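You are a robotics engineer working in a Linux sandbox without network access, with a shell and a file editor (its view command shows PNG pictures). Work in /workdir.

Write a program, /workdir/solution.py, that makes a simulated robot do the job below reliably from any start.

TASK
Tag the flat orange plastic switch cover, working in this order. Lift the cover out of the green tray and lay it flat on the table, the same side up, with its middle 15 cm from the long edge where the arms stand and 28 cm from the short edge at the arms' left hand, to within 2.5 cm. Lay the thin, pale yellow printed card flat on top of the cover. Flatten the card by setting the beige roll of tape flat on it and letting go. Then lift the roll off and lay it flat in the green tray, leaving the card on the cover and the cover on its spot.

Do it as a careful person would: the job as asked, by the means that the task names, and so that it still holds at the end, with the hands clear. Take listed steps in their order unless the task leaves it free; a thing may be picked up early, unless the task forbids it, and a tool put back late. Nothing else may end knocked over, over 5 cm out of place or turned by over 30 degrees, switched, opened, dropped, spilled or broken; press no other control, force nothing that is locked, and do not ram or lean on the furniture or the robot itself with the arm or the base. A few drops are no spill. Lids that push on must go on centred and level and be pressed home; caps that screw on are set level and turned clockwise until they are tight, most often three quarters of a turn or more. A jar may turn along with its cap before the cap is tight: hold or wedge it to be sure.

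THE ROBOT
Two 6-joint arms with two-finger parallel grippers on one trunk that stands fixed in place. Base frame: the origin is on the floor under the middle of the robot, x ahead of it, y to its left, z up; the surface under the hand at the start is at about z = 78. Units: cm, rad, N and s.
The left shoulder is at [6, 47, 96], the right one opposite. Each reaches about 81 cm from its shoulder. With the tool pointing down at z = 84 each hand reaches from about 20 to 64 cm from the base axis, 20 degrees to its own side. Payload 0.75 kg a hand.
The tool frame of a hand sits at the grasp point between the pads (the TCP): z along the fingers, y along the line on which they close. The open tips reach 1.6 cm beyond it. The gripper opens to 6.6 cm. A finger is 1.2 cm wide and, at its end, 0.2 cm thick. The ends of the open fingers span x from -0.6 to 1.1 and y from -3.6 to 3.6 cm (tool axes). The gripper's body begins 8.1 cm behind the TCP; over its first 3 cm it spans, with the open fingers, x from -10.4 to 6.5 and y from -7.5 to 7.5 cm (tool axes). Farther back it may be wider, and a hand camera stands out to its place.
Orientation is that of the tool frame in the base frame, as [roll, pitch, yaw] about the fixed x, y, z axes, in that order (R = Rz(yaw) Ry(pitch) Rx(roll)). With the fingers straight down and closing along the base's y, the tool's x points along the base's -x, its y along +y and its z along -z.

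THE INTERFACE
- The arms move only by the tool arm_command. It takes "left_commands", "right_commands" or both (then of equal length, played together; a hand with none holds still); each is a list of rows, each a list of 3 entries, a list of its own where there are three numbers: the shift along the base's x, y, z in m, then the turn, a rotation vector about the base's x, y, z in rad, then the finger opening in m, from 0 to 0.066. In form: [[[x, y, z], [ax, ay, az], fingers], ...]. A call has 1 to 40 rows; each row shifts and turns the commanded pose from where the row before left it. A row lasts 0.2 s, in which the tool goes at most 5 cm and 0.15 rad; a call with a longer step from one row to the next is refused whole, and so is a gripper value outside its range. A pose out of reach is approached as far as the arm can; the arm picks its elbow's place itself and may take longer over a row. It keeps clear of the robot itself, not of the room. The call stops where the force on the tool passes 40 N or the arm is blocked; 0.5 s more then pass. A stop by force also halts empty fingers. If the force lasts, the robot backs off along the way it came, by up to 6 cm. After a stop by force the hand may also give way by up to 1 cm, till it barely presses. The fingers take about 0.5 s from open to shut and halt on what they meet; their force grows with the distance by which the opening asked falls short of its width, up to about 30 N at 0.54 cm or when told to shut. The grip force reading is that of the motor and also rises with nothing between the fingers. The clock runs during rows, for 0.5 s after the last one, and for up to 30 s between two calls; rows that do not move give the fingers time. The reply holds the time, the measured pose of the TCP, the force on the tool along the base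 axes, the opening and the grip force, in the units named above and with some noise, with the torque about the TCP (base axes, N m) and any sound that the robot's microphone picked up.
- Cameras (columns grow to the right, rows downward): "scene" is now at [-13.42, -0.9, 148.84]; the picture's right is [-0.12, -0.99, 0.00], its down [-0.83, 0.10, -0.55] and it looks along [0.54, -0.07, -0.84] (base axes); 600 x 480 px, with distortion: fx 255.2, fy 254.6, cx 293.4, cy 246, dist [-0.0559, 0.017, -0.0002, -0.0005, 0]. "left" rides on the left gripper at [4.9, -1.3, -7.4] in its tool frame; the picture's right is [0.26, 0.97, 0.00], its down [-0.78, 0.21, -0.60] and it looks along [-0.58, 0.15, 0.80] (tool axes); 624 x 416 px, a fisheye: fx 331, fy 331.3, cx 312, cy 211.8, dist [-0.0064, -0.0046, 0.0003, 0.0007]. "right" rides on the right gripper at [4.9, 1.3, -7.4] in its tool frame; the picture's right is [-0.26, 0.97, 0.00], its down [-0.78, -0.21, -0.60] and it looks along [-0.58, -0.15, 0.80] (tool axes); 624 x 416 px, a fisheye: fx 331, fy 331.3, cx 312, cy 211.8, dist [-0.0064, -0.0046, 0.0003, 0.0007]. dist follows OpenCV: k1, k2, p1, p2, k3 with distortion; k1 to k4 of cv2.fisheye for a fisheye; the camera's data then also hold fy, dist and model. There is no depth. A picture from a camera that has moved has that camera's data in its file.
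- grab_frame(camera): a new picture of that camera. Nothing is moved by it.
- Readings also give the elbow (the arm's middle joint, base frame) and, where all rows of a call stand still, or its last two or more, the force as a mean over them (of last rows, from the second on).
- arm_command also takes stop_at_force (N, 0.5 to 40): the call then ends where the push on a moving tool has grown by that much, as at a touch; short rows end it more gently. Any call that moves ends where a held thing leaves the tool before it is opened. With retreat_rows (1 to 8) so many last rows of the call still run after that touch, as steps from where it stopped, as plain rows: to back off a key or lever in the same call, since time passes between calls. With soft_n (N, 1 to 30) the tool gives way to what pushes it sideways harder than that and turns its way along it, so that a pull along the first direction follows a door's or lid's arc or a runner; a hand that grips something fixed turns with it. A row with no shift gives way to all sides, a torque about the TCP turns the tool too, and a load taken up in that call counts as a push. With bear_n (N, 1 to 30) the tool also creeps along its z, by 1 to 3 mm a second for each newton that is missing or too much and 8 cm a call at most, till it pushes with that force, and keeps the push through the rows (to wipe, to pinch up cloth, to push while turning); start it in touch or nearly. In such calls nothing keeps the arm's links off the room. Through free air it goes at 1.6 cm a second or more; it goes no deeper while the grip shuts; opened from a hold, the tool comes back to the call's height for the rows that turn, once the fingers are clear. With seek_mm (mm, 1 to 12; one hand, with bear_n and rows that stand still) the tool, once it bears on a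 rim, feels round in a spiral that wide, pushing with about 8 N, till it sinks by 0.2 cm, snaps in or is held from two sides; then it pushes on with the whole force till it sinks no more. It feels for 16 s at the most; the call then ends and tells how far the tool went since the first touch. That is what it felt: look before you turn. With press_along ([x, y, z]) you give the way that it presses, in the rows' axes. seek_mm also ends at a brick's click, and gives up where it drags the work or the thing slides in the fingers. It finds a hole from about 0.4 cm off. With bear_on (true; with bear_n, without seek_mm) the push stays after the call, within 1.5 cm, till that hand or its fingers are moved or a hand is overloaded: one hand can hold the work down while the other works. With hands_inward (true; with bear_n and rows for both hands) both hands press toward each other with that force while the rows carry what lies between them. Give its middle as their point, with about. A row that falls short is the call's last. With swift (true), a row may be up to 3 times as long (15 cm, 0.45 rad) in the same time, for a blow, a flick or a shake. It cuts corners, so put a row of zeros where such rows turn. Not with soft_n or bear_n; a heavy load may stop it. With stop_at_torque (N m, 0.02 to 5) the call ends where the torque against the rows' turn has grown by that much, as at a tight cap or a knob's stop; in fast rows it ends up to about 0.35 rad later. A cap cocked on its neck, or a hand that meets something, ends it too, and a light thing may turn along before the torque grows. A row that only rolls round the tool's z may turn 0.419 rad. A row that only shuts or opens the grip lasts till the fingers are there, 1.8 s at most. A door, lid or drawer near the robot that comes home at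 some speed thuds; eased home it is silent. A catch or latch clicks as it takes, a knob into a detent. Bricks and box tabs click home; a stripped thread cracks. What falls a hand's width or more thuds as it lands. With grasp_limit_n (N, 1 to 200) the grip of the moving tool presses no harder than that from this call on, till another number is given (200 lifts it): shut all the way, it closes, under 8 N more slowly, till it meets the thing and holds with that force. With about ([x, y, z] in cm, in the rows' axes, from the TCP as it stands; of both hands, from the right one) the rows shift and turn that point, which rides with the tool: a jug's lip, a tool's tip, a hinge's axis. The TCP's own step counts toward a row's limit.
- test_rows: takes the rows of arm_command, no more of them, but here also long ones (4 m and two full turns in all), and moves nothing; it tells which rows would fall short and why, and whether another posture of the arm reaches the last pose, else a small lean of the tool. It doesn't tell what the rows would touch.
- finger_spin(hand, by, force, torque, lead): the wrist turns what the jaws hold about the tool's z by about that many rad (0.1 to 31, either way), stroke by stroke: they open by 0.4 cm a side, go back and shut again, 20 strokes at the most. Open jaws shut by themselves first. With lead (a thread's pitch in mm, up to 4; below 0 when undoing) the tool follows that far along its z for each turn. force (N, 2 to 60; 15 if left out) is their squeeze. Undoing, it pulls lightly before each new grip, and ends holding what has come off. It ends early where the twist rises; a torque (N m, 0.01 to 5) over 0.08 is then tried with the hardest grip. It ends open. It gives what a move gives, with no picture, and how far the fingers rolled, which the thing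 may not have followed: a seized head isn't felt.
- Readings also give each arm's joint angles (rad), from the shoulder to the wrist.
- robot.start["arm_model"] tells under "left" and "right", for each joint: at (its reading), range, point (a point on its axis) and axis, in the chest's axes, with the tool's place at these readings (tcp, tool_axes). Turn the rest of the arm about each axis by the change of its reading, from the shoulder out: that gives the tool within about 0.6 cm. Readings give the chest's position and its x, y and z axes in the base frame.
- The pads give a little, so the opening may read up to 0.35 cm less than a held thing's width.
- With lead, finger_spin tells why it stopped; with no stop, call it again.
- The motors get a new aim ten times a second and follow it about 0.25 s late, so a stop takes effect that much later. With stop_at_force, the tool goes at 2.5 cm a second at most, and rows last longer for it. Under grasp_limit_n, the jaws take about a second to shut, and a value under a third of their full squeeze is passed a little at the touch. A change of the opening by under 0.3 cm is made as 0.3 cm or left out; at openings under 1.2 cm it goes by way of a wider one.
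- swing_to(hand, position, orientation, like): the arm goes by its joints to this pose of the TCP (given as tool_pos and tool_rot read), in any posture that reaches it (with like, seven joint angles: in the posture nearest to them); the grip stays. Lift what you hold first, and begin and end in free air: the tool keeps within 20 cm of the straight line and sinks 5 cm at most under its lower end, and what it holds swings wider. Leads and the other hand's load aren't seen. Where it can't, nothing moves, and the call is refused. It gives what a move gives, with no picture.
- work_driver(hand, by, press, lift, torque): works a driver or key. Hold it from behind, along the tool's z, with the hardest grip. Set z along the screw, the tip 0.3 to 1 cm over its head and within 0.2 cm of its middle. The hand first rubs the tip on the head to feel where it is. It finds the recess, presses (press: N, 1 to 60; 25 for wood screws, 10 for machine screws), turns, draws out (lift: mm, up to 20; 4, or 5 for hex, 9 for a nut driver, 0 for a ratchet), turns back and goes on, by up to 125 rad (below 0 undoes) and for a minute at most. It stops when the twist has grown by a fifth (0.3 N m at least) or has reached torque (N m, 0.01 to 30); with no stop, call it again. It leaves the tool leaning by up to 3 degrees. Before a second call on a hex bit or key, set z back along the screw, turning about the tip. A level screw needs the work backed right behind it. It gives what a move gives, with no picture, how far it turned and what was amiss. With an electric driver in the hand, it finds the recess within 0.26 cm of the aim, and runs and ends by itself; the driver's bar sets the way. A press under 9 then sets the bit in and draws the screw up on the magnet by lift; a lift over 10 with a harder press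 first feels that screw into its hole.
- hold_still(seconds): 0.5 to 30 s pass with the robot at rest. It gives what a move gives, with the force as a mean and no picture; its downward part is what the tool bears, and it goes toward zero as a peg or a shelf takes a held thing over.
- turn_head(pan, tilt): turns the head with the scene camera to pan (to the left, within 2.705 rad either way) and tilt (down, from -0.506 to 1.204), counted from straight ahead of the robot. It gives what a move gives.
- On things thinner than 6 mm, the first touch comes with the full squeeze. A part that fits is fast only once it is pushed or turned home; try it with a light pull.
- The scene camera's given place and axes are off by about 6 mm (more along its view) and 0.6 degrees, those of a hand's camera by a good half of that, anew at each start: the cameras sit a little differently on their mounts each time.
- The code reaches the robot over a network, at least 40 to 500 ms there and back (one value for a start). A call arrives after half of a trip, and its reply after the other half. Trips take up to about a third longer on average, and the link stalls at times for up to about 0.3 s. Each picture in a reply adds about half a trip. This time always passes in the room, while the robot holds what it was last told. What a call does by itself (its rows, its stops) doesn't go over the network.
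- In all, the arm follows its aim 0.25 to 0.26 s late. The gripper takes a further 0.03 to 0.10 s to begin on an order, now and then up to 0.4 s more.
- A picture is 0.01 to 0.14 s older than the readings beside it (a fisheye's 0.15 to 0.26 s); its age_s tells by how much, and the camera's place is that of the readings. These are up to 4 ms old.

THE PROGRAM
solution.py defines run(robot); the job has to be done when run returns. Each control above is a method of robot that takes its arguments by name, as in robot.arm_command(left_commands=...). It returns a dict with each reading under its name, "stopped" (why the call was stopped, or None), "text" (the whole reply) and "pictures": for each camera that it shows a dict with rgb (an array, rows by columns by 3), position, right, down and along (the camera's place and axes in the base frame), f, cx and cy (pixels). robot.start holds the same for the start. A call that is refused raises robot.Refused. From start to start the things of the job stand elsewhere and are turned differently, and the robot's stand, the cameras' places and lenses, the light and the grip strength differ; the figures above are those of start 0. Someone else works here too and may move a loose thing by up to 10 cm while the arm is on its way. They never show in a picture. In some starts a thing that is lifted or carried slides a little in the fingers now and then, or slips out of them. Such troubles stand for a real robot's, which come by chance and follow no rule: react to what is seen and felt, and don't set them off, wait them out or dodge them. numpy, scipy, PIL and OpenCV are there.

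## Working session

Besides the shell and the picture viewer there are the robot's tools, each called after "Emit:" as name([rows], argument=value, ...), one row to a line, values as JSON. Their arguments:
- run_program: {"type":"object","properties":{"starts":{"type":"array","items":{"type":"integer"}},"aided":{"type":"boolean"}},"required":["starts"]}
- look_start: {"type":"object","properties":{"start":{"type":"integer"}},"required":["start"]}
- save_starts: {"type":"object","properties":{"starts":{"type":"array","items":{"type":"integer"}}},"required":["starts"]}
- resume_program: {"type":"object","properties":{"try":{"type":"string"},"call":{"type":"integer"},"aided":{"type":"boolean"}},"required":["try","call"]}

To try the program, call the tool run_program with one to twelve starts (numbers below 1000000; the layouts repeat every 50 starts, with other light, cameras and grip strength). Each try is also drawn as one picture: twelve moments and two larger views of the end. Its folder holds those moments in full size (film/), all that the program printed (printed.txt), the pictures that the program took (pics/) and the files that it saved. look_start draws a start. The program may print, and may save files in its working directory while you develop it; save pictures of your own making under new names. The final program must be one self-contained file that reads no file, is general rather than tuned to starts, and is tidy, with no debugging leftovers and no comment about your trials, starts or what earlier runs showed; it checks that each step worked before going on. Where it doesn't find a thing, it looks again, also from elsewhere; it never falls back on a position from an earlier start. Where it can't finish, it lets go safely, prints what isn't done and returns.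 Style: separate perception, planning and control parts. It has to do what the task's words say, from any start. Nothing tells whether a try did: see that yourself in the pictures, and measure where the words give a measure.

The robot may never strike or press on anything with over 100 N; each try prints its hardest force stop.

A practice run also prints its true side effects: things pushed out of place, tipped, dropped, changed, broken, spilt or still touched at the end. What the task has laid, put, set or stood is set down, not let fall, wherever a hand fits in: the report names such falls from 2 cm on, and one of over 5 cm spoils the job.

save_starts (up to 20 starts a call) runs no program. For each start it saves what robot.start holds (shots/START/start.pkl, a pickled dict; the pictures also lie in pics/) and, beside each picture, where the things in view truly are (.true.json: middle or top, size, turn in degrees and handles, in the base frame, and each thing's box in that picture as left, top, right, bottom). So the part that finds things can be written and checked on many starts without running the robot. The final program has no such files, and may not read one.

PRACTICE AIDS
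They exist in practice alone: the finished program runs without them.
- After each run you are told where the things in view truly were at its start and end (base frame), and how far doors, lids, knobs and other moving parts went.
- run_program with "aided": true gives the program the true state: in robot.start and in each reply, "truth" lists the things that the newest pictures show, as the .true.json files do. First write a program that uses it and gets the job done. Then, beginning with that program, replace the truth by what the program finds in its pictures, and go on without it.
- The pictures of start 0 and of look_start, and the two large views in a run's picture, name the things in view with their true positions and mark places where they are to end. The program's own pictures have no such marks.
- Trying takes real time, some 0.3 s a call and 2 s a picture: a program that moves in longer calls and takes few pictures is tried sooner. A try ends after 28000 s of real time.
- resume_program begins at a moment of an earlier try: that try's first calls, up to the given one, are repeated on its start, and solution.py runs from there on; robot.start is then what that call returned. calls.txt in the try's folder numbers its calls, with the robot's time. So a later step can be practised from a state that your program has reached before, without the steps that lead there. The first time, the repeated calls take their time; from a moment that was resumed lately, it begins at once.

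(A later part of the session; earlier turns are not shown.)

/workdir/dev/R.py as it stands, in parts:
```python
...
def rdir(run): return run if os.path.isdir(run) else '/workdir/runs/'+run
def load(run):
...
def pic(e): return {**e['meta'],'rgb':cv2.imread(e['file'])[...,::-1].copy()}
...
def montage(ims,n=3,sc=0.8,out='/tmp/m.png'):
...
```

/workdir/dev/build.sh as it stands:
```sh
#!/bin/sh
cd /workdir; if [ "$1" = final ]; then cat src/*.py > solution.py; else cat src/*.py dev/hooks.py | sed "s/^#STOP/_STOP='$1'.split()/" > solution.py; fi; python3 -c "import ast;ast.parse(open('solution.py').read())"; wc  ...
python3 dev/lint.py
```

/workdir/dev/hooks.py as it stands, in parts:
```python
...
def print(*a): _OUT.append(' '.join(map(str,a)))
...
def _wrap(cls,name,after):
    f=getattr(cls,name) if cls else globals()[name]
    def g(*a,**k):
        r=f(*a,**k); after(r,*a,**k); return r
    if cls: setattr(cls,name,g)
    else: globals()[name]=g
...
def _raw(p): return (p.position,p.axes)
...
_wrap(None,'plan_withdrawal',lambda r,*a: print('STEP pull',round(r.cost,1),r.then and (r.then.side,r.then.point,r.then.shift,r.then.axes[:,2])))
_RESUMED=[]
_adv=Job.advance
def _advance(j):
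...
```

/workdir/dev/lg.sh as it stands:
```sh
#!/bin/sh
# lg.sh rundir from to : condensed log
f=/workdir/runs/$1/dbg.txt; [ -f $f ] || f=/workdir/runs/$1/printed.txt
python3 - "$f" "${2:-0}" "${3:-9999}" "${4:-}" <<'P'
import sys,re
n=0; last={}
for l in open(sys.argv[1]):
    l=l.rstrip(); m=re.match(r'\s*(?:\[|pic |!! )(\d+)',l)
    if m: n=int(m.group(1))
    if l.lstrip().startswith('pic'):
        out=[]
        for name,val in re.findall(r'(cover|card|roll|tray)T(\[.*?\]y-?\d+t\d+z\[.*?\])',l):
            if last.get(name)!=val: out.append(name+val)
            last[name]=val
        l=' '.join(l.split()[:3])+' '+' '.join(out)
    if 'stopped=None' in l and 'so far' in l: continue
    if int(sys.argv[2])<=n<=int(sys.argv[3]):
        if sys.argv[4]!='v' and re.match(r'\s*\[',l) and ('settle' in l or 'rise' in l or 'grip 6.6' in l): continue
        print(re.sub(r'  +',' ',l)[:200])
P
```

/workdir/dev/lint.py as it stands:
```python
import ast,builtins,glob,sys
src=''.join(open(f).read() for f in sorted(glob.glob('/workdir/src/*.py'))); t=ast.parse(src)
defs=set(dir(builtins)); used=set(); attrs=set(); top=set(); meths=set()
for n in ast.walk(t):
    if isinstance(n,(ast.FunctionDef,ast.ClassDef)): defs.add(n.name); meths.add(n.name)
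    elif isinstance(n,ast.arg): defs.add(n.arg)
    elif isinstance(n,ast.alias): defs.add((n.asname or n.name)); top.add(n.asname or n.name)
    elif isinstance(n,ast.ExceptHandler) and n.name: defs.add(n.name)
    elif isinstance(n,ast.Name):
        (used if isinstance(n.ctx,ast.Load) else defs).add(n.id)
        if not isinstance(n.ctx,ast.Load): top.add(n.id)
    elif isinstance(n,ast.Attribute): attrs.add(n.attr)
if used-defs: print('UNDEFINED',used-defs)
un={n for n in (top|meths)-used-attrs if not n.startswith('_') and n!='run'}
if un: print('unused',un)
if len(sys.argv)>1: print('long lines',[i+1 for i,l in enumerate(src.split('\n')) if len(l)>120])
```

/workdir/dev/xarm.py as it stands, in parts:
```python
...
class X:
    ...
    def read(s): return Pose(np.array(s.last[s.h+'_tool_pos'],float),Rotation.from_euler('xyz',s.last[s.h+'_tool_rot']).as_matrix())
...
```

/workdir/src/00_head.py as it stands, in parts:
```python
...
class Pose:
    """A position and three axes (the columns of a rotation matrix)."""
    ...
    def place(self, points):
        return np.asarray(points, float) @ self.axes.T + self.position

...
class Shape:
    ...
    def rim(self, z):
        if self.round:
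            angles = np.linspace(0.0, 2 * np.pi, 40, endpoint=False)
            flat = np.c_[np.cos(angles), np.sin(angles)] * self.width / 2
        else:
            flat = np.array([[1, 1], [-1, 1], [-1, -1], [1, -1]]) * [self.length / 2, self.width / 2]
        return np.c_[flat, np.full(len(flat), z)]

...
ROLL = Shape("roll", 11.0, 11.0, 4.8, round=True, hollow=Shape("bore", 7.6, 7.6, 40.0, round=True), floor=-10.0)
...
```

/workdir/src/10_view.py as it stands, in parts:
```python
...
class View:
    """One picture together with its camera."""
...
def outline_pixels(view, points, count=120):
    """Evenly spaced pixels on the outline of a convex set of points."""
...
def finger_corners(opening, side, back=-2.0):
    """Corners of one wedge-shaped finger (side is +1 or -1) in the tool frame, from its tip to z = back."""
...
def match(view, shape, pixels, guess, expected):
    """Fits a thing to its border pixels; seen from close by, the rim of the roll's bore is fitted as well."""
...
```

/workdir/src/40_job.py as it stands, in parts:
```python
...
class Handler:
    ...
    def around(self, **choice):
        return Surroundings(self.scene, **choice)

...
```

View /workdir/runs/044_start167/film.png

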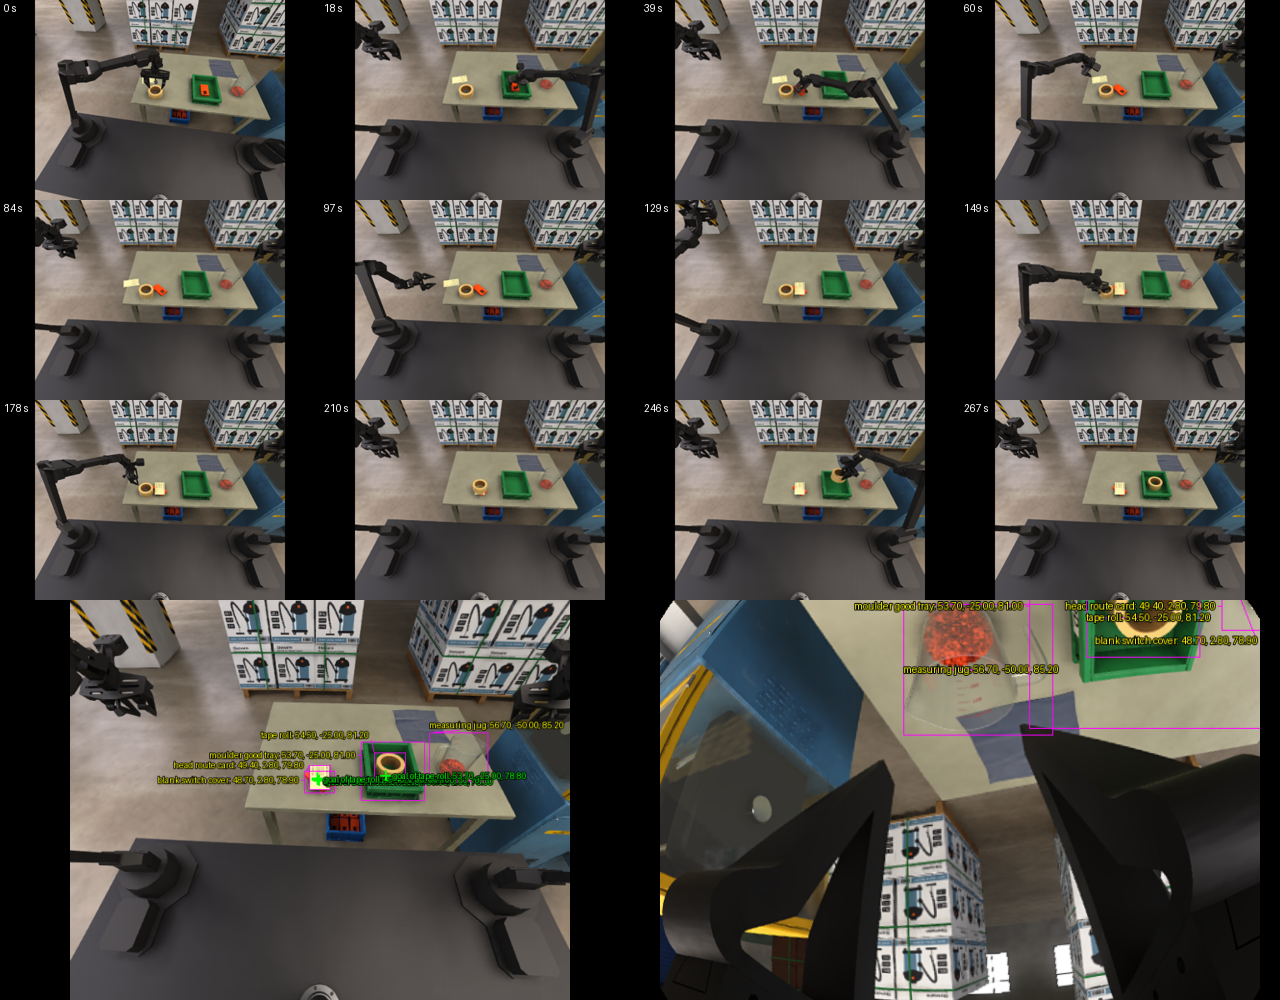

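```bash
cd /workdir && cat > /tmp/sp.py <<'E'
import glob,re,pickle,numpy as np
E=[];F=[];D=[]
for d in sorted(glob.glob('/workdir/runs/0[34][0-9]_*')):
    try: L=open(d+'/dbg.txt').read().split('\n'); log=pickle.load(open(d+'/log.pkl','rb'))
    except Exception as e: continue
    top=None
    for e in log:
        for t in e[3].get('truth',[]) or []:
            if t['name']=='moulder table': top=t.get('top') or t.get('centre')
        if top: break
    if not top: continue
    corner=np.array([top[0]-20,top[1]+50]); T=None; first=True; last=None
    for i,l in enumerate(L):
        m=re.search(r'coverT(\[.*?\])',l)
        if m: T=np.array(eval(m.group(1)))
        m=re.match(r'SURVEY corner \[(.*?)\].*cover\[(.*?)\].*card\[(.*?)\]',l)
        if m and T is not None and abs(T[2]-78.9)<0.1:
            c=np.array(m.group(2).split(),float); card=np.array(m.group(3).split(),float)
            err=c[:2]-(T[:2]-corner)
            if card[2]<0.5 and first: E.append((d[-8:],*err)); D.append(T[:2]-corner-[15,-28]); first=False
            last=(d[-8:],*err,*(T[:2]-corner-[15,-28]))
    if last: F.append(last)
A=np.array([e[1:] for e in E]); print(len(A),'bare est err mean',A.mean(0).round(2),'sd',A.std(0).round(2),'max',np.abs(A).max(0).round(2))
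D=np.array(D); print('placed err mean',D.mean(0).round(2),'sd',D.std(0).round(2))
B=np.array([e[1:] for e in F]); print(len(B),'final est err',B[:,:2].mean(0).round(2),B[:,:2].std(0).round(2),np.abs(B[:,:2]).max(0).round(2),'true off',B[:,2:].mean(0).round(2),B[:,2:].std(0).round(2),np.sort(np.hypot(*B[:,2:].T))[-8:].round(2))
print([(e[0],round(e[1],2),round(e[2],2)) for e in E if np.hypot(e[1],e[2])>0.55])
E
python3 /tmp/sp.py
```

```text
65 bare est err mean [ 0.24 -0.11] sd [0.2  0.27] max [0.74 0.78]
placed err mean [-0.62 -0.19] sd [1.89 2.11]
67 final est err [ 0.31 -0.06] [0.31 0.36] [1.2  0.85] true off [-0.06  0.15] [0.54 1.07] [1.14 1.22 1.43 1.49 1.5  1.53 1.57 7.61]
[('_start68', np.float64(0.74), np.float64(-0.78)), ('_start74', np.float64(0.5), np.float64(-0.23)), ('_start78', np.float64(0.52), np.float64(-0.45)), ('start109', np.float64(0.39), np.float64(-0.47)), ('start114', np.float64(0.52), np.float64(-0.52)), ('start115', np.float64(0.43), np.float64(-0.53)), ('start163', np.float64(0.51), np.float64(-0.37)), ('start125', np.float64(0.45), np.float64(-0.34)), ('start152', np.float64(0.68), np.float64(-0.31)), ('start154', np.float64(0.38), np.float64(-0.43)), ('start159', np.float64(0.39), np.float64(-0.59)), ('start161', np.float64(0.5), np.float64(-0.59)), ('start167', np.float64(0.49), np.float64(-0.27))]
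```

```bash
cd /workdir && dev/build.sh final && grep -n -i "truth\|pickle\|open(\|debug" solution.py; cp solution.py dev/final_v1.py
```

```text
2127 solution.py
```

Emit:
run_program(starts=[30,31,32,33,34,35,36,37,38,39])

```text
start 30: the program ran to its end; ended at 280 s after 175 calls; force stops 0; side effects: none; picture: runs/045_start30/film.png
truly, at the start (base frame, cm): blank switch cover middle [55.3, -25.0, 79.7], turned 0.0 degrees; moulder table top [55.0, -20.0, 78.0], turned 0.0 degrees; head route card middle [72.0, 19.6, 78.0], turned 163.0 degrees; tape roll middle [51.5, 17.4, 80.4], turned -176.0 degrees; moulder good tray top [55.3, -25.0, 78.8], turned 0.0 degrees; measuring jug middle [58.3, -50.0, 85.2], turned 90.0 degrees
truly, at the end (base frame, cm): blank switch cover middle [49.8, 3.2, 78.9], turned 46.0 degrees; moulder table top [55.0, -20.0, 78.0], turned 0.0 degrees; head route card middle [49.4, 3.0, 79.8], turned -138.0 degrees; tape roll middle [55.1, -25.0, 81.2], turned -150.0 degrees; moulder good tray top [55.3, -25.0, 78.8], turned 0.0 degrees; measuring jug middle [58.3, -50.0, 85.2], turned 90.0 degrees; moulder good tray middle [55.3, -25.0, 81.0], turned 0.0 degrees
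Setback: the right hand doesn't see the cover where it was
Setback: the right hand doesn't see the roll where it was
Done.

start 31: the program ran to its end; ended at 236 s after 128 calls; force stops 0; side effects: none; picture: runs/045_start31/film.png
truly, at the start (base frame, cm): blank switch cover middle [48.9, -30.0, 79.7], turned 0.0 degrees; moulder table top [50.0, -25.0, 78.0], turned 0.0 degrees; head route card middle [67.1, 18.4, 78.0], turned 60.0 degrees; tape roll middle [49.3, 13.3, 80.4], turned -135.0 degrees; moulder good tray top [48.9, -30.0, 78.8], turned 0.0 degrees; moulder good tray middle [48.9, -30.0, 81.0], turned 0.0 degrees
truly, at the end (base frame, cm): blank switch cover middle [44.7, -3.1, 78.9], turned -91.0 degrees; moulder table top [50.0, -25.0, 78.0], turned 0.0 degrees; head route card middle [45.4, -3.5, 79.8], turned 102.0 degrees; tape roll middle [48.8, -30.2, 81.2], turned -136.0 degrees; moulder good tray top [48.9, -30.0, 78.8], turned 0.0 degrees; measuring jug middle [51.9, -55.0, 85.2], turned 90.0 degrees; moulder good tray middle [48.9, -30.0, 81.0], turned 0.0 degrees
Done.

start 32: the program ran to its end; ended at 255 s after 128 calls; force stops 0; side effects: none; picture: runs/045_start32/film.png
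truly, at the start (base frame, cm): blank switch cover middle [52.9, -30.0, 79.7], turned 0.0 degrees; moulder table top [50.0, -25.0, 78.0], turned 0.0 degrees; head route card middle [66.8, 19.3, 78.0], turned -50.0 degrees; tape roll middle [51.5, 11.4, 80.4], turned 90.0 degrees; moulder good tray top [52.9, -30.0, 78.8], turned 0.0 degrees; moulder good tray middle [52.9, -30.0, 81.0], turned 0.0 degrees
truly, at the end (base frame, cm): blank switch cover middle [45.3, -3.1, 78.9], turned 17.0 degrees; moulder table top [50.0, -25.0, 78.0], turned 0.0 degrees; head route card middle [45.0, -4.2, 79.8], turned -18.0 degrees; tape roll middle [53.6, -30.0, 81.2], turned 87.0 degrees; moulder good tray top [52.9, -30.0, 78.8], turned 0.0 degrees; measuring jug middle [55.9, -55.0, 85.2], turned 90.0 degrees; moulder good tray middle [52.9, -30.0, 81.0], turned 0.0 degrees
Done.

start 33: the program ran to its end; ended at 274 s after 130 calls; force stops 0; side effects: none; picture: runs/045_start33/film.png
truly, at the start (base frame, cm): blank switch cover middle [51.0, -35.0, 79.7], turned 0.0 degrees; moulder table top [50.0, -30.0, 78.0], turned 0.0 degrees; head route card middle [66.6, 15.5, 78.0], turned 172.0 degrees; tape roll middle [39.9, 9.0, 80.4], turned 152.0 degrees; moulder good tray top [51.0, -35.0, 78.8], turned 0.0 degrees; moulder good tray middle [51.0, -35.0, 81.0], turned 0.0 degrees; measuring jug middle [54.0, -60.0, 85.2], turned 90.0 degrees
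truly, at the end (base frame, cm): blank switch cover middle [44.5, -7.4, 78.9], turned 27.0 degrees; moulder table top [50.0, -30.0, 78.0], turned 0.0 degrees; head route card middle [44.0, -6.8, 79.8], turned -145.0 degrees; tape roll middle [50.8, -35.8, 81.2], turned 164.0 degrees; moulder good tray top [51.0, -35.0, 78.8], turned 0.0 degrees; measuring jug middle [54.0, -60.0, 85.2], turned 90.0 degrees; moulder good tray middle [51.0, -35.0, 81.0], turned 0.0 degrees
Done.

start 34: the program ran to its end; ended at 224 s after 130 calls; force stops 0; side effects: none; picture: runs/045_start34/film.png
truly, at the start (base frame, cm): blank switch cover middle [52.5, -35.0, 79.7], turned 0.0 degrees; moulder table top [50.0, -30.0, 78.0], turned 0.0 degrees; head route card middle [66.4, 15.6, 78.0], turned 158.0 degrees; tape roll middle [48.1, 9.2, 80.4], turned 62.0 degrees; moulder good tray top [52.5, -35.0, 78.8], turned 0.0 degrees; moulder good tray middle [52.5, -35.0, 81.0], turned 0.0 degrees
truly, at the end (base frame, cm): blank switch cover middle [45.0, -7.8, 78.9], turned 32.0 degrees; moulder table top [50.0, -30.0, 78.0], turned 0.0 degrees; head route card middle [44.9, -8.1, 79.8], turned -164.0 degrees; tape roll middle [52.2, -35.0, 81.2], turned 115.0 degrees; moulder good tray top [52.5, -35.0, 78.8], turned 0.0 degrees; measuring jug middle [55.5, -60.0, 85.2], turned 90.0 degrees; moulder good tray middle [52.5, -35.0, 81.0], turned 0.0 degrees
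Done.

start 35: the program ran to its end; ended at 259 s after 134 calls; force stops 0; side effects: none; picture: runs/045_start35/film.png
truly, at the start (base frame, cm): blank switch cover middle [53.7, -30.0, 79.7], turned 0.0 degrees; moulder table top [50.0, -25.0, 78.0], turned 0.0 degrees; head route card middle [57.8, 18.2, 78.0], turned -98.0 degrees; tape roll middle [39.8, 12.2, 80.4], turned -6.0 degrees; moulder good tray top [53.7, -30.0, 78.8], turned 0.0 degrees; measuring jug middle [56.7, -55.0, 85.2], turned 90.0 degrees
truly, at the end (base frame, cm): blank switch cover middle [44.3, -2.8, 78.9], turned 106.0 degrees; moulder table top [50.0, -25.0, 78.0], turned 0.0 degrees; head route card middle [45.5, -3.4, 79.8], turned -48.0 degrees; tape roll middle [53.5, -30.2, 81.2], turned 7.0 degrees; moulder good tray top [53.7, -30.0, 78.8], turned 0.0 degrees; measuring jug middle [56.7, -55.0, 85.2], turned 90.0 degrees; moulder good tray middle [53.7, -30.0, 81.0], turned 0.0 degrees
Done.

start 36: the program ran to its end; ended at 217 s after 128 calls; force stops 0; side effects: none; picture: runs/045_start36/film.png
truly, at the start (base frame, cm): blank switch cover middle [45.0, -40.4, 79.7], turned 0.0 degrees; moulder table top [50.0, -30.0, 78.0], turned 0.0 degrees; head route card middle [58.5, 8.4, 78.0], turned 54.0 degrees; tape roll middle [40.3, 5.2, 80.4], turned 83.0 degrees; moulder good tray top [45.0, -40.4, 78.8], turned 0.0 degrees; moulder good tray middle [45.0, -40.4, 81.0], turned 0.0 degrees; measuring jug middle [48.0, -65.4, 85.2], turned 90.0 degrees
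truly, at the end (base frame, cm): blank switch cover middle [44.5, -7.8, 78.9], turned -75.0 degrees; moulder table top [50.0, -30.0, 78.0], turned 0.0 degrees; head route card middle [44.8, -7.2, 79.8], turned 114.0 degrees; tape roll middle [44.6, -40.2, 81.2], turned 86.0 degrees; moulder good tray top [45.0, -40.4, 78.8], turned 0.0 degrees; measuring jug middle [48.0, -65.4, 85.2], turned 90.0 degrees; moulder good tray middle [45.0, -40.4, 81.0], turned 0.0 degrees
Done.

start 37: the program ran to its end; ended at 218 s after 136 calls; force stops 0; side effects: none; picture: runs/045_start37/film.png
truly, at the start (base frame, cm): blank switch cover middle [50.0, -28.0, 79.7], turned 0.0 degrees; head route card middle [60.3, 20.0, 78.0], turned -39.0 degrees; tape roll middle [43.3, 14.6, 80.4], turned 104.0 degrees; moulder good tray top [50.0, -28.0, 78.8], turned 0.0 degrees; moulder good tray middle [50.0, -28.0, 81.0], turned 0.0 degrees
truly, at the end (base frame, cm): blank switch cover middle [49.4, 2.4, 78.9], turned 48.0 degrees; moulder table top [55.0, -20.0, 78.0], turned 0.0 degrees; head route card middle [50.1, 1.7, 79.8], turned 11.0 degrees; tape roll middle [50.2, -28.2, 81.2], turned 101.0 degrees; moulder good tray top [50.0, -28.0, 78.8], turned 0.0 degrees; measuring jug middle [53.0, -53.0, 85.2], turned 90.0 degrees; moulder good tray middle [50.0, -28.0, 81.0], turned 0.0 degrees
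Done.

start 38: the program ran to its end; ended at 296 s after 163 calls; force stops 0; side effects: none; picture: runs/045_start38/film.png
truly, at the start (base frame, cm): blank switch cover middle [53.8, -35.0, 79.7], turned 0.0 degrees; moulder table top [55.0, -30.0, 78.0], turned 0.0 degrees; head route card middle [64.9, 12.2, 78.0], turned 80.0 degrees; tape roll middle [49.4, 3.2, 80.4], turned 85.0 degrees; moulder good tray top [53.8, -35.0, 78.8], turned 0.0 degrees; moulder good tray middle [53.8, -35.0, 81.0], turned 0.0 degrees; measuring jug middle [56.8, -60.0, 85.2], turned 90.0 degrees
truly, at the end (base frame, cm): blank switch cover middle [50.4, -8.0, 78.9], turned 32.0 degrees; moulder table top [55.0, -30.0, 78.0], turned 0.0 degrees; head route card middle [50.7, -7.5, 79.8], turned 157.0 degrees; tape roll middle [53.8, -34.8, 81.2], turned 91.0 degrees; moulder good tray top [53.8, -35.0, 78.8], turned 0.0 degrees; measuring jug middle [56.8, -60.0, 85.2], turned 90.0 degrees; moulder good tray middle [53.8, -35.0, 81.0], turned 0.0 degrees
Setback: no way was found to carry the card
Setback: no way was found to carry the card
Done.

start 39: the program ran to its end; ended at 246 s after 129 calls; force stops 0; side effects: none; picture: runs/045_start39/film.png
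truly, at the start (base frame, cm): blank switch cover middle [49.9, -30.0, 79.7], turned 0.0 degrees; moulder table top [50.0, -25.0, 78.0], turned 0.0 degrees; head route card middle [58.4, 20.8, 78.0], turned -168.0 degrees; tape roll middle [37.2, 15.3, 80.4], turned -71.0 degrees; moulder good tray top [49.9, -30.0, 78.8], turned 0.0 degrees; moulder good tray middle [49.9, -30.0, 81.0], turned 0.0 degrees; measuring jug middle [52.9, -55.0, 85.2], turned 90.0 degrees
truly, at the end (base frame, cm): blank switch cover middle [44.8, -1.5, 78.9], turned 46.0 degrees; moulder table top [50.0, -25.0, 78.0], turned 0.0 degrees; head route card middle [44.7, -2.0, 79.8], turned -101.0 degrees; tape roll middle [50.5, -29.7, 81.2], turned -54.0 degrees; moulder good tray top [49.9, -30.0, 78.8], turned 0.0 degrees; measuring jug middle [52.9, -55.0, 85.2], turned 90.0 degrees; moulder good tray middle [49.9, -30.0, 81.0], turned 0.0 degrees
Done.
```

```bash
cd /workdir && ls runs/045_start38 runs/045_start38/pics | head -80; cat dev/R.py; sed -n 1,12p runs/045_start38/calls.txt | cut -c1-200
```

```text
runs/045_start38:
calls.txt
film
film.png
pics
printed.txt
solution.py

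runs/045_start38/pics:
000_left.json
000_left.png
000_right.json
000_right.png
000_scene.json
000_scene.png
005_scene.json
005_scene.png
008_right.json
008_right.png
010_scene.json
010_scene.png
013_right.json
013_right.png
018_right.json
018_right.png
020_right.json
020_right.png
023_right.json
023_right.png
025_right.json
025_right.png
026_scene.json
026_scene.png
037_scene.json
037_scene.png
041_left.json
041_left.png
042_scene.json
042_scene.png
048_left.json
048_left.png
054_left.json
054_left.png
059_scene.json
059_scene.png
066_left.json
066_left.png
067_scene.json
067_scene.png
069_left.json
069_left.png
085_scene.json
085_scene.png
089_left.json
089_left.png
090_scene.json
090_scene.png
092_left.json
092_left.png
105_scene.json
105_scene.png
109_left.json
109_left.png
110_scene.json
110_scene.png
112_left.json
112_left.png
119_scene.json
119_scene.png
120_left.json
120_left.png
130_scene.json
130_scene.png
133_right.json
133_right.png
134_scene.json
134_scene.png
138_right.json
138_right.png
142_right.json
import sys,glob,pickle,json,re,os,cv2,numpy as np
src=''.join(open(f).read() for f in sorted(glob.glob('/workdir/src/*.py')))
exec(compile(src,'src','exec'),globals())
np.set_printoptions(precision=2,suppress=True,linewidth=200)
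NAMES={'blank switch cover':COVER,'head route card':CARD,'tape roll':ROLL,'moulder good tray':TRAY}
class _U(pickle.Unpickler):
    def find_class(s,m,n): return globals()[n] if n in ('Pose','Expectation','Bias','Doubt','Scene','Shape') else super().find_class(m,n)
def rdir(run): return run if os.path.isdir(run) else '/workdir/runs/'+run
def load(run):
    d=rdir(run); L=_U(open(d+'/log.pkl','rb')).load()
    files=sorted(f for f in glob.glob(d+'/pics/*.png') if not os.path.basename(f).startswith('000_'))
    out={}; k=0
    for n,name,kw,r,p in L:
        if name=='grab_frame':
            c=kw['camera']
            while k<len(files) and c not in os.path.basename(files[k]): k+=1
            if k<len(files): out[n]=dict(file=files[k],meta=p[c],reply=r,camera=c); k+=1
    return out
def pic(e): return {**e['meta'],'rgb':cv2.imread(e['file'])[...,::-1].copy()}
def truth(e): return {NAMES[t['name']]:t for t in e['reply'].get('truth',[]) if t['name'] in NAMES and 'centre' in t}
def shot_truth(k):
    d={}
    for f in glob.glob(f'/workdir/shots/{k%50}/pics/*.true.json'):
        t=json.load(open(f)); t=t if isinstance(t,list) else t.get('things',t)
        for x in t: d.setdefault(x['name'],{}).update(x)
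    return d
def table_top(run): return shot_truth(int(run.split('start')[-1]))['moulder table']['top']
def montage(ims,n=3,sc=0.8,out='/tmp/m.png'):
    res=[]
    for label,im in ims:
        im=np.ascontiguousarray(im)
        if im.shape[:2]==(480,600): im=im[70:290,170:500]
        im=cv2.resize(im,(int(624*sc),int(416*sc)),interpolation=cv2.INTER_AREA if im.shape[1]>624*sc else cv2.INTER_CUBIC)
        cv2.putText(im,label,(3,16),0,0.5,(255,0,255),2); res.append(im)
    while len(res)%n: res.append(np.zeros_like(res[0]))
    cv2.imwrite(out,np.vstack([np.hstack(res[i:i+n]) for i in range(0,len(res),n)]))
if __name__=='__main__':
    ims=[]
    for a in sys.argv[3:]:
        run,ns=a.split(':'); P=load(run)
        ims+=[(f'{run[-7:]}:{n}',cv2.imread(P[int(n)]['file'])) for n in ns.split(',')]
    montage(ims,int(sys.argv[1]),float(sys.argv[2]))
1 3.6 s arm_command
2 5.6 s arm_command
3 7.0 s turn_head
4 7.1 s grab_frame
5 9.6 s arm_command
6 12.0 s arm_command
7 12.1 s grab_frame
8 12.5 s grab_frame
9 14.4 s arm_command
10 15.7 s arm_command
11 15.8 s grab_frame
12 17.5 s arm_command
```

View /workdir/runs/045_start38/film.png

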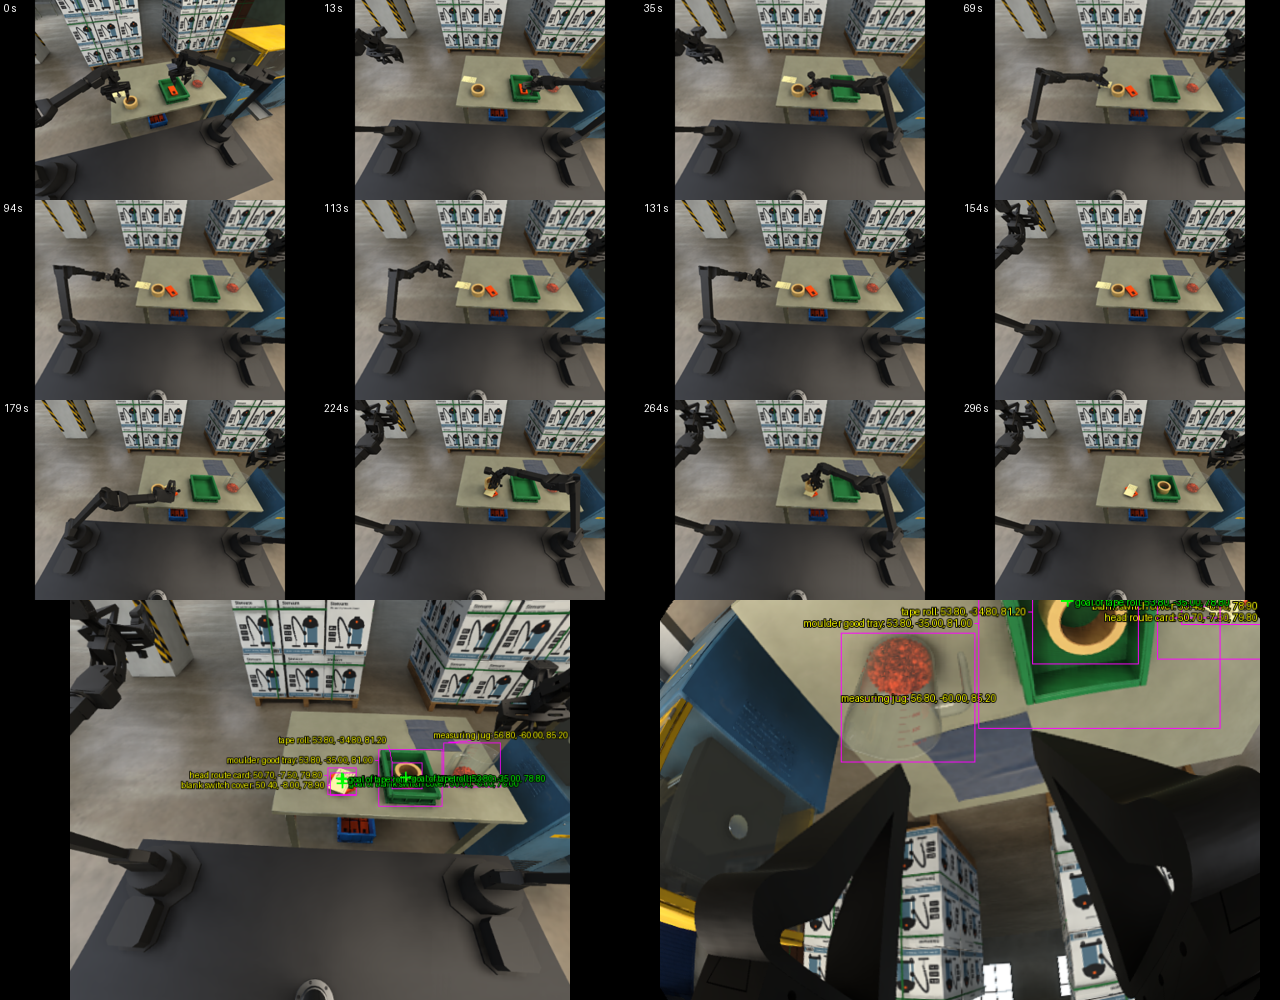

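```bash
cd /workdir && cat > dev/flat.py <<'E'
import sys,glob,os,cv2,numpy as np
ims=[]
for d in sorted(glob.glob('/workdir/runs/'+sys.argv[1])):
    calls=[l.split()[-1] for l in open(d+'/calls.txt')]
    files=sorted(f for f in glob.glob(d+'/pics/*.png') if not os.path.basename(f).startswith('000_'))
    grabs=[i for i,c in enumerate(calls) if c=='grab_frame']
    assert len(grabs)==len(files),(d,len(grabs),len(files))
    surveys=[f for i,f in zip(grabs,files) if calls[i-1]=='turn_head']
    row=[]
    for f in surveys[-3:]:
        im=cv2.resize(cv2.imread(f)[120:235,225:435],None,fx=1.45,fy=1.45,interpolation=cv2.INTER_CUBIC)
        cv2.putText(im,d.split('start')[-1]+':'+os.path.basename(f)[:3],(3,14),0,0.5,(255,0,255),2); row.append(im)
    ims.append(np.hstack(row))
if len(ims)%2: ims.append(np.zeros_like(ims[0]))
cv2.imwrite('/tmp/m.png',np.vstack([np.hstack(ims[i:i+2]) for i in range(0,len(ims),2)]))
E
python3 dev/flat.py '045*'; dev/build.sh carry_card
```

```text
2234 solution.py
```

View /tmp/m.png

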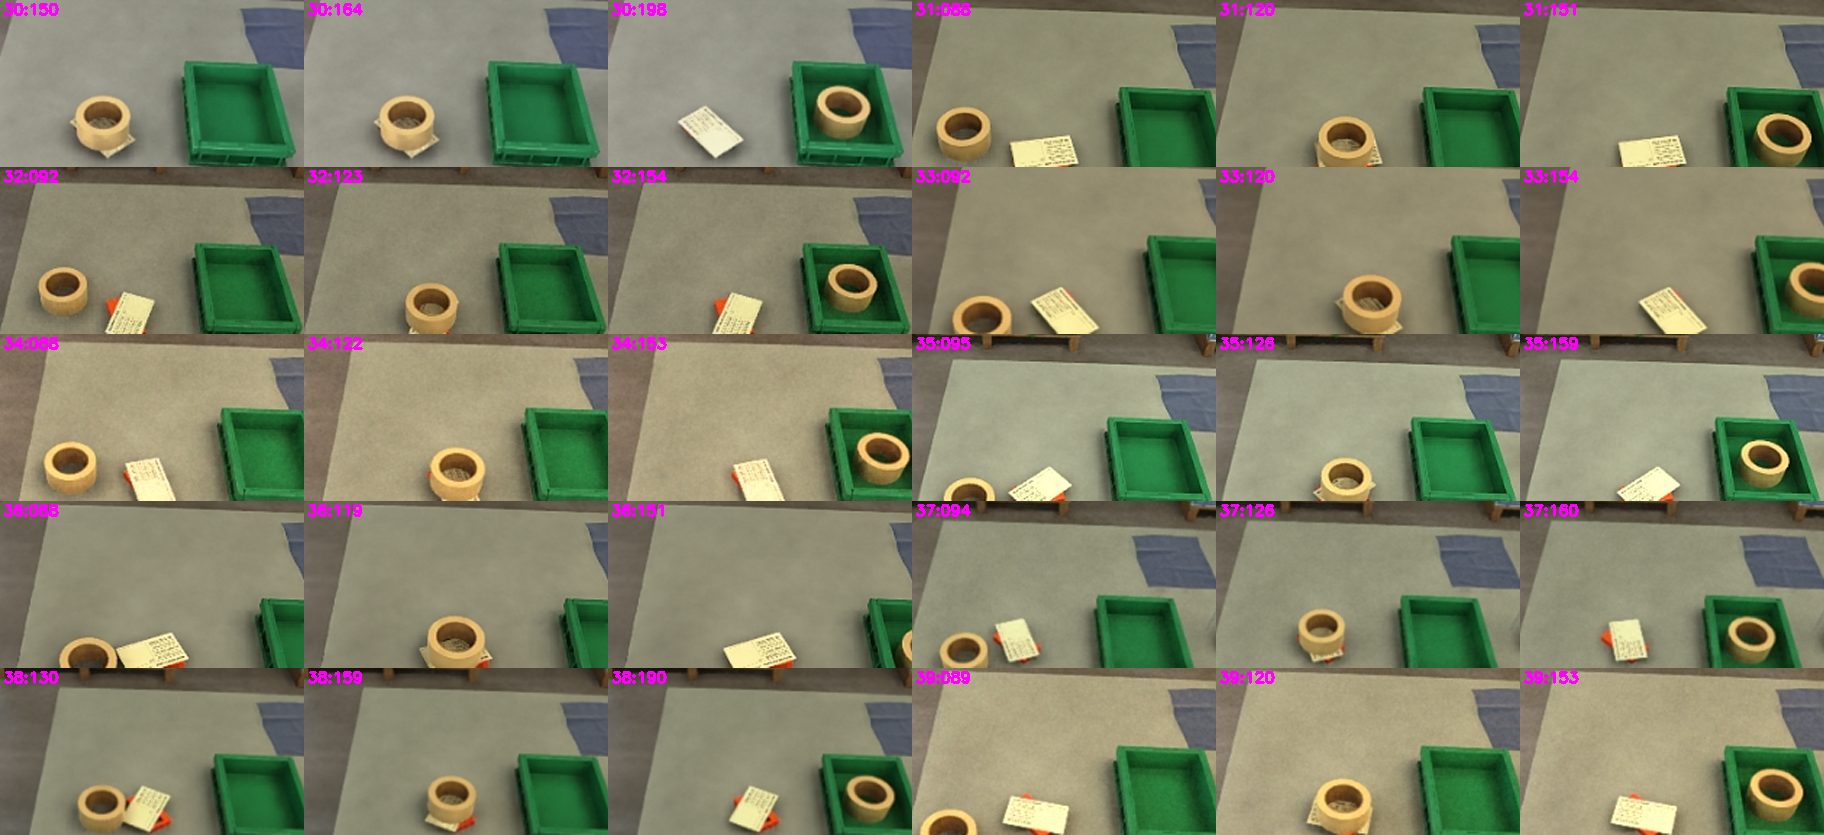

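```bash
cd /workdir && python3 - <<'E'
s=open('dev/hooks.py').read()
s=s.replace("_RESUMED=[]\n","""_CARRY=[]
def _cr(r,pl,start,goal,load,around,cl,*w):
    if r is None: _CARRY.append((_N[0],pl.side,(pl.bias.lean,pl.bias.rise),_raw(start),_raw(goal),load,[(s.name,_raw(p),b) for s,p,b in around.things],_raw(around.table),cl,w)); pickle.dump(_CARRY,open('carry.pkl','wb'))
_wrap(ArmPlanner,'carry',_cr)
_RESUMED=[]
""",1)
open('dev/hooks.py','w').write(s)
E
dev/build.sh
```

```text
2238 solution.py
```

Emit:
run_program(starts=[38,30], aided=true)

```text
start 38: the program ran to its end; ended at 232 s after 129 calls; force stops 0; side effects: none; picture: runs/046_start38/film.png
truly, at the start (base frame, cm): blank switch cover middle [53.8, -35.0, 79.7], turned 0.0 degrees; moulder table top [55.0, -30.0, 78.0], turned 0.0 degrees; head route card middle [64.9, 12.2, 78.0], turned 80.0 degrees; tape roll middle [49.4, 3.2, 80.4], turned 85.0 degrees; moulder good tray top [53.8, -35.0, 78.8], turned 0.0 degrees; moulder good tray middle [53.8, -35.0, 81.0], turned 0.0 degrees; measuring jug middle [56.8, -60.0, 85.2], turned 90.0 degrees
truly, at the end (base frame, cm): blank switch cover middle [49.8, -8.2, 78.9], turned 32.0 degrees; moulder table top [55.0, -30.0, 78.0], turned 0.0 degrees; head route card middle [51.2, -8.1, 79.8], turned 155.0 degrees; tape roll middle [53.7, -34.8, 81.2], turned 88.0 degrees; moulder good tray top [53.8, -35.0, 78.8], turned 0.0 degrees; measuring jug middle [56.8, -60.0, 85.2], turned 90.0 degrees; moulder good tray middle [53.8, -35.0, 81.0], turned 0.0 degrees
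Done.

start 30: the program ran to its end; ended at 274 s after 165 calls; force stops 0; side effects: none; picture: runs/046_start30/film.png
truly, at the start (base frame, cm): blank switch cover middle [55.3, -25.0, 79.7], turned 0.0 degrees; moulder table top [55.0, -20.0, 78.0], turned 0.0 degrees; head route card middle [72.0, 19.6, 78.0], turned 163.0 degrees; tape roll middle [51.5, 17.4, 80.4], turned -176.0 degrees; moulder good tray top [55.3, -25.0, 78.8], turned 0.0 degrees; measuring jug middle [58.3, -50.0, 85.2], turned 90.0 degrees
truly, at the end (base frame, cm): blank switch cover middle [50.0, 2.6, 78.9], turned 47.0 degrees; moulder table top [55.0, -20.0, 78.0], turned 0.0 degrees; head route card middle [50.2, 2.8, 79.8], turned -150.0 degrees; tape roll middle [57.6, -25.6, 81.2], turned 147.0 degrees; moulder good tray top [55.3, -25.0, 78.8], turned 0.0 degrees; measuring jug middle [58.3, -50.0, 85.2], turned 90.0 degrees; moulder good tray middle [55.3, -25.0, 81.0], turned 0.0 degrees
Setback: the fingers didn't get down around the roll | Done.
```

```bash
cd /workdir && grep -E "^(PINCH|LAY|SURVEY|STEP|DRAG)|locate c|carry_card" runs/046_start38/dbg.txt | cut -c1-190 | sed -n 4,26p; echo; dev/lg.sh 046_start30 0 9999 v | grep -B22 -A22 "didn't get down" | cut -c1-190
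```

```text
  locate cover exp [ 54.46 -35.22  78.8 ]y-2 -> [ 54.42 -35.06  78.8 ]y-2 lean[-0.9 -0.1 -0.2] rise0.09 vis0.70 m1.00 odd0.4
SURVEY corner [34.14 19.68 78.  ]y0 tray[ 18.95 -54.41   0.  ]y-1 cover[ 15.02 -27.76   0.  ]y32 card[29.7  -7.68  0.  ]y81 roll[ 14.42 -16.6    0.  ]y-5
STEP move_card
PINCH None
DRAG 11.2 (array([-7.7 ,  4.71,  0.  ]), np.float64(32.0))
DRAG 11.2 (array([-7.7 ,  4.71,  0.  ]), np.float64(32.0))
  locate card exp [63.84 12.   78.  ]y81 -> [64.89 12.51 78.  ]y81 lean[-2.2 -1.8  0.9] rise0.57 vis0.86 m1.00 odd1.3
SURVEY corner [34.14 19.68 78.  ]y0 tray[ 18.95 -54.4    0.  ]y-1 cover[ 15.03 -27.76   0.  ]y32 card[22.36 -3.22  0.  ]y82 roll[ 14.43 -16.59   0.  ]y-5
STEP move_card
PINCH az-88 dip14 grip[ 6.31 -0.35  0.  ] cost8.7
DRAG 8.9 (array([-4.36,  0.33,  0.  ]), np.float64(22.0))
  locate card exp [56.5  16.45 78.  ]y82 -> [58.58 16.92 78.  ]y82 lean[-2.6 -0.7  1.5] rise1.13 vis0.76 m0.99 odd0.6
  locate card exp [58.58 16.92 78.  ]y82 -> [58.74 16.73 78.  ]y82 lean[-2.8 -0.1  0.5] rise0.92 vis1.00 m0.97 odd0.5
LAY az-7 dip22-32 r12.5 card[48.96 -8.05 79.8 ]y162 cover[49.16 -8.08 78.  ]y32 cost5.7
  [62 t109] l at[44.1  -7.82 91.11] w0.00 carry_card err[0.61 0.01 0.23][ 3.8  0.2 -0.6]
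  locate cover exp [49.16 -8.08 78.  ]y32 -> [50.91 -9.37 78.  ]y32 lean[2.1 1.4 3.1] rise-0.06 vis0.62 m0.99 odd0.6
LAY az-15 dip22-38 r12.1 card[50.91 -9.37 79.8 ]y155 cover[50.91 -9.37 78.  ]y32 cost5.8
SURVEY corner [34.53 19.9  78.  ]y-1 tray[ 19.26 -54.37   0.  ]y0 cover[ 14.69 -28.01   0.  ]y35 card[ 16.16 -27.72   1.8 ]y-24 roll[ 14.26 -16.67   0.  ]y6
STEP flatten_card
SURVEY corner [34.   20.02 78.  ]y-0 tray[ 19.2  -54.71   0.  ]y-1 cover[ 14.69 -28.01   0.  ]y35 card[ 16.16 -27.72   1.8 ]y-24 roll[ 16.02 -27.64   1.8 ]y-14
STEP stow_roll
SURVEY corner [34.   20.02 78.  ]y-0 tray[ 19.21 -54.71   0.  ]y-1 cover[ 15.12 -27.9    0.  ]y33 card[ 16.32 -27.93   1.8 ]y-25 roll[ 19.16 -54.68   0.8 ]y-5
STEP None

 [96 t151] l at[51.48 6.93 84.19] w1.68 settle err[-0.11 -0.13 0.16][-0. 0. -0.1]
 [98 t155] l at[51.81 6.63 82.85] w1.65 touch_down F [-3.55, 2.41, 6.0]
 [99 t157] l at[51.74 6.61 82.87] w4.35 grip 4.4 0.1
 [100 t159] l at[49.57 7.48 89.04] w4.35 put err[ 0.1 0.21 -0.42][0.7 0.2 0.5]
pic 103 scene roll[50.4, 3.0, 82.2]y-179t0z[79.8, 84.6]
SURVEY corner [36. 30.7 78. ]y-1 tray[ 20.86 -55.68 0. ]y1 cover[ 15.13 -27.01 0. ]y49 card[ 15.35 -26.99 1.8 ]y29 roll[ 15.85 -27.32 1.8 ]y20
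STEP stow_roll
LEG roll right tilt35lo [51.43 3.14 79.8 ]y19 -> [ 58.51 -25.3 78.8 ]y-45
 [104 t167] r at[ 38.95 -48.32 116.06] w6.60 grip 6.6 0.1
 [105 t171] r at[44.61 0.44 89.32] w6.60 swing_to err[ 0.55 -0.2 -2.04][-1.3 0.5 -0.1] q [ 1.01 0.69 1.2 -0.52 0.84 0.94]
pic 106 right 
 locate roll exp [51.43 3.14 79.8 ]y19 -> [49.82 3.26 79.8 ]y19 lean[-0.4 0.4 -0.1] rise-0.10 vis0.81 m0.92 odd0.6
pic 107 scene 
 inspect roll rel None nofit
 [108 t175] r at[47.69 -1.97 89.24] w4.41 pick err[-0.25 0.32 -0.12][ 0.3 0.2 -0.1]
 [109 t176] r at[49.53 -1.72 87.27] w4.41 settle err[-0.04 0.01 0.36][ 0.4 0.1 -0.3]
 [110 t177] r at[49.7 -1.61 87.3 ] w4.41 settle err[0.13 0.12 0.39][ 0.5 -0.6 0.3]
 [111 t178] r at[49.65 -1.64 87.04] w4.41 settle err[0.08 0.09 0.13][ 0.2 -0.4 0.3]
pic 112 right 
 locate roll exp [49.82 3.26 79.8 ]y19 -> [49.83 3.39 79.8 ]y19 lean[-0.3 0.3 -0.1] rise0.05 vis0.59 m0.75 odd0.7
 [113 t181] r at[51.74 -0.48 85.98] w4.41 pick err[0.07 0.41 2.22][ 1.8 -1.4 0.1]
 [114 t183] r at[51.9 -0.38 85.96] w4.41 pick err[0.23 0.51 2.2 ][ 1.9 -1.5 -0.1]
Setback: the fingers didn't get down around the roll
 [115 t185] r at[51.49 -1.63 88.61] w4.41 rise err[-0.41 -1.25 -5.35][-4.2 3.4 -0.5]
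pic 118 scene cover[51.1, 3.7, 78.9]y47t0z[78.0, 79.8] card[51.7, 3.8, 79.8]y-151t0z[79.8, 79.8] roll[51.8, 3.3, 82.2]y-178t0z[79.8, 84.6]
SURVEY corner [35.99 30.6 78. ]y-1 tray[ 20.87 -55.59 0. ]y1 cover[ 15.57 -26.67 0. ]y45 card[ 15.35 -26.99 1.8 ]y29 roll[ 17.01 -26.98 1.8 ]y-1
STEP stow_roll
LEG roll right tilt35lo [52.6 3.36 79.8 ]y73 -> [ 58.52 -25.31 78.8 ]y45
 [119 t194] r at[ 39.86 -48.66 115.4 ] w6.60 grip 6.6 0.0
 [120 t198] r at[50.1 -4.52 90.05] w6.60 swing_to err[-0.22 -0.43 -1.31][-0.3 1.2 0.1] q [ 0.66 0.67 1.21 0.48 0.82 -0.87]
pic 121 right 
 locate roll exp [52.6 3.36 79.8 ]y73 -> [51.5 3.21 79.8 ]y73 lean[ 0.8 -0.6 0. ] rise0.48 vis0.93 m0.89 odd1.0
pic 122 scene 
 inspect roll rel [ 0.05 0.08 -0. ][ 0. 0. -0.] vis0.91 m0.90 odd0.0
 [123 t201] r at[46.01 1.29 89.22] w4.41 pick err[-0. 0.12 -0.14][-0.1 0.2 0. ]
 [124 t202] r at[46.56 2.9 86.92] w4.41 settle err[0.04 0.09 0.01][-0.1 -0.4 -0.3]
pic 125 right 
 locate roll exp [51.5 3.21 79.8 ]y73 -> [51.33 3.18 79.8 ]y73 lean[ 0.8 -0.4 -0. ] rise0.29 vis0.71 m0.77 odd1.0
 [126 t205] r at[47.04 5.07 83.78] w4.41 pick err[0.05 0.18 0.02][ 0.5 -0.2 -0.3]
 [127 t206] r at[47.06 5.19 83.79] w1.80 grip 0.0 32.8
 [128 t208] r at[47.03 5.09 86.55] w1.80 carry err[-0.03 -0.1 -1.24][-1. 0.8 -0.1]
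pic 129 right card[51.5, 4.0, 79.8]y-150t0z[79.8, 79.9] roll[51.2, 2.9, 85.0]y176t1z[82.4, 87.5]
 inspect roll rel None nofit
 [130 t212] r at[47.25 5.32 88.04] w1.80 carry err[0.22 0.23 0.25][ 0.4 -0.3 -0.1]
pic 131 right roll[51.4, 3.2, 86.4]y176t1z[84.0, 88.9]
```

```bash
cd /workdir && cat > /tmp/v.py <<'E'
import sys; sys.argv=['x']
exec(open('/workdir/dev/R.py').read().split("if __name__")[0])
run='046_start30'; P=load(run); F=pickle.load(open(rdir(run)+'/finds.pkl','rb'))
ims=[]
for n in (106,112,121,125):
    e=P[n]; f=[f for f in F if f[0]==n][0]
    v=View(pic(e)); v.camera=Pose(*f[2]); im=cv2.imread(e['file'])
    hid=np.unpackbits(f[3])[:416*624].reshape(416,624)>0
    r=e['reply']; rd=Pose(np.array(r['right_tool_pos']),Rotation.from_euler('xyz',r['right_tool_rot']).as_matrix())
    print(n,'mount',rd.axes.T@(v.camera.position-np.array(e['meta']['position'])))
    p=Pose(*f[9])
    for pts in (ROLL.corners,ROLL.hollow.rim(ROLL.height)):
        for q in outline_pixels(v,p.place(pts),60): cv2.circle(im,tuple(np.round(q).astype(int)),1,(0,0,255),-1)
    for s in (-1,1):
        for q in outline_pixels(v,rd.place(finger_corners(r['right_gripper_width'],s)),60): cv2.circle(im,tuple(np.round(q).astype(int)),1,(0,255,0),-1)
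    ims.append((str(n),im))
montage(ims,2,1.2)
E
python3 /tmp/v.py
```

```text
Traceback (most recent call last):
  File "/tmp/v.py", line 9, in <module>
    r=e['reply']; rd=Pose(np.array(r['right_tool_pos']),Rotation.from_euler('xyz',r['right_tool_rot']).as_matrix())
                                   ~^^^^^^^^^^^^^^^^^^
KeyError: 'right_tool_pos'
```

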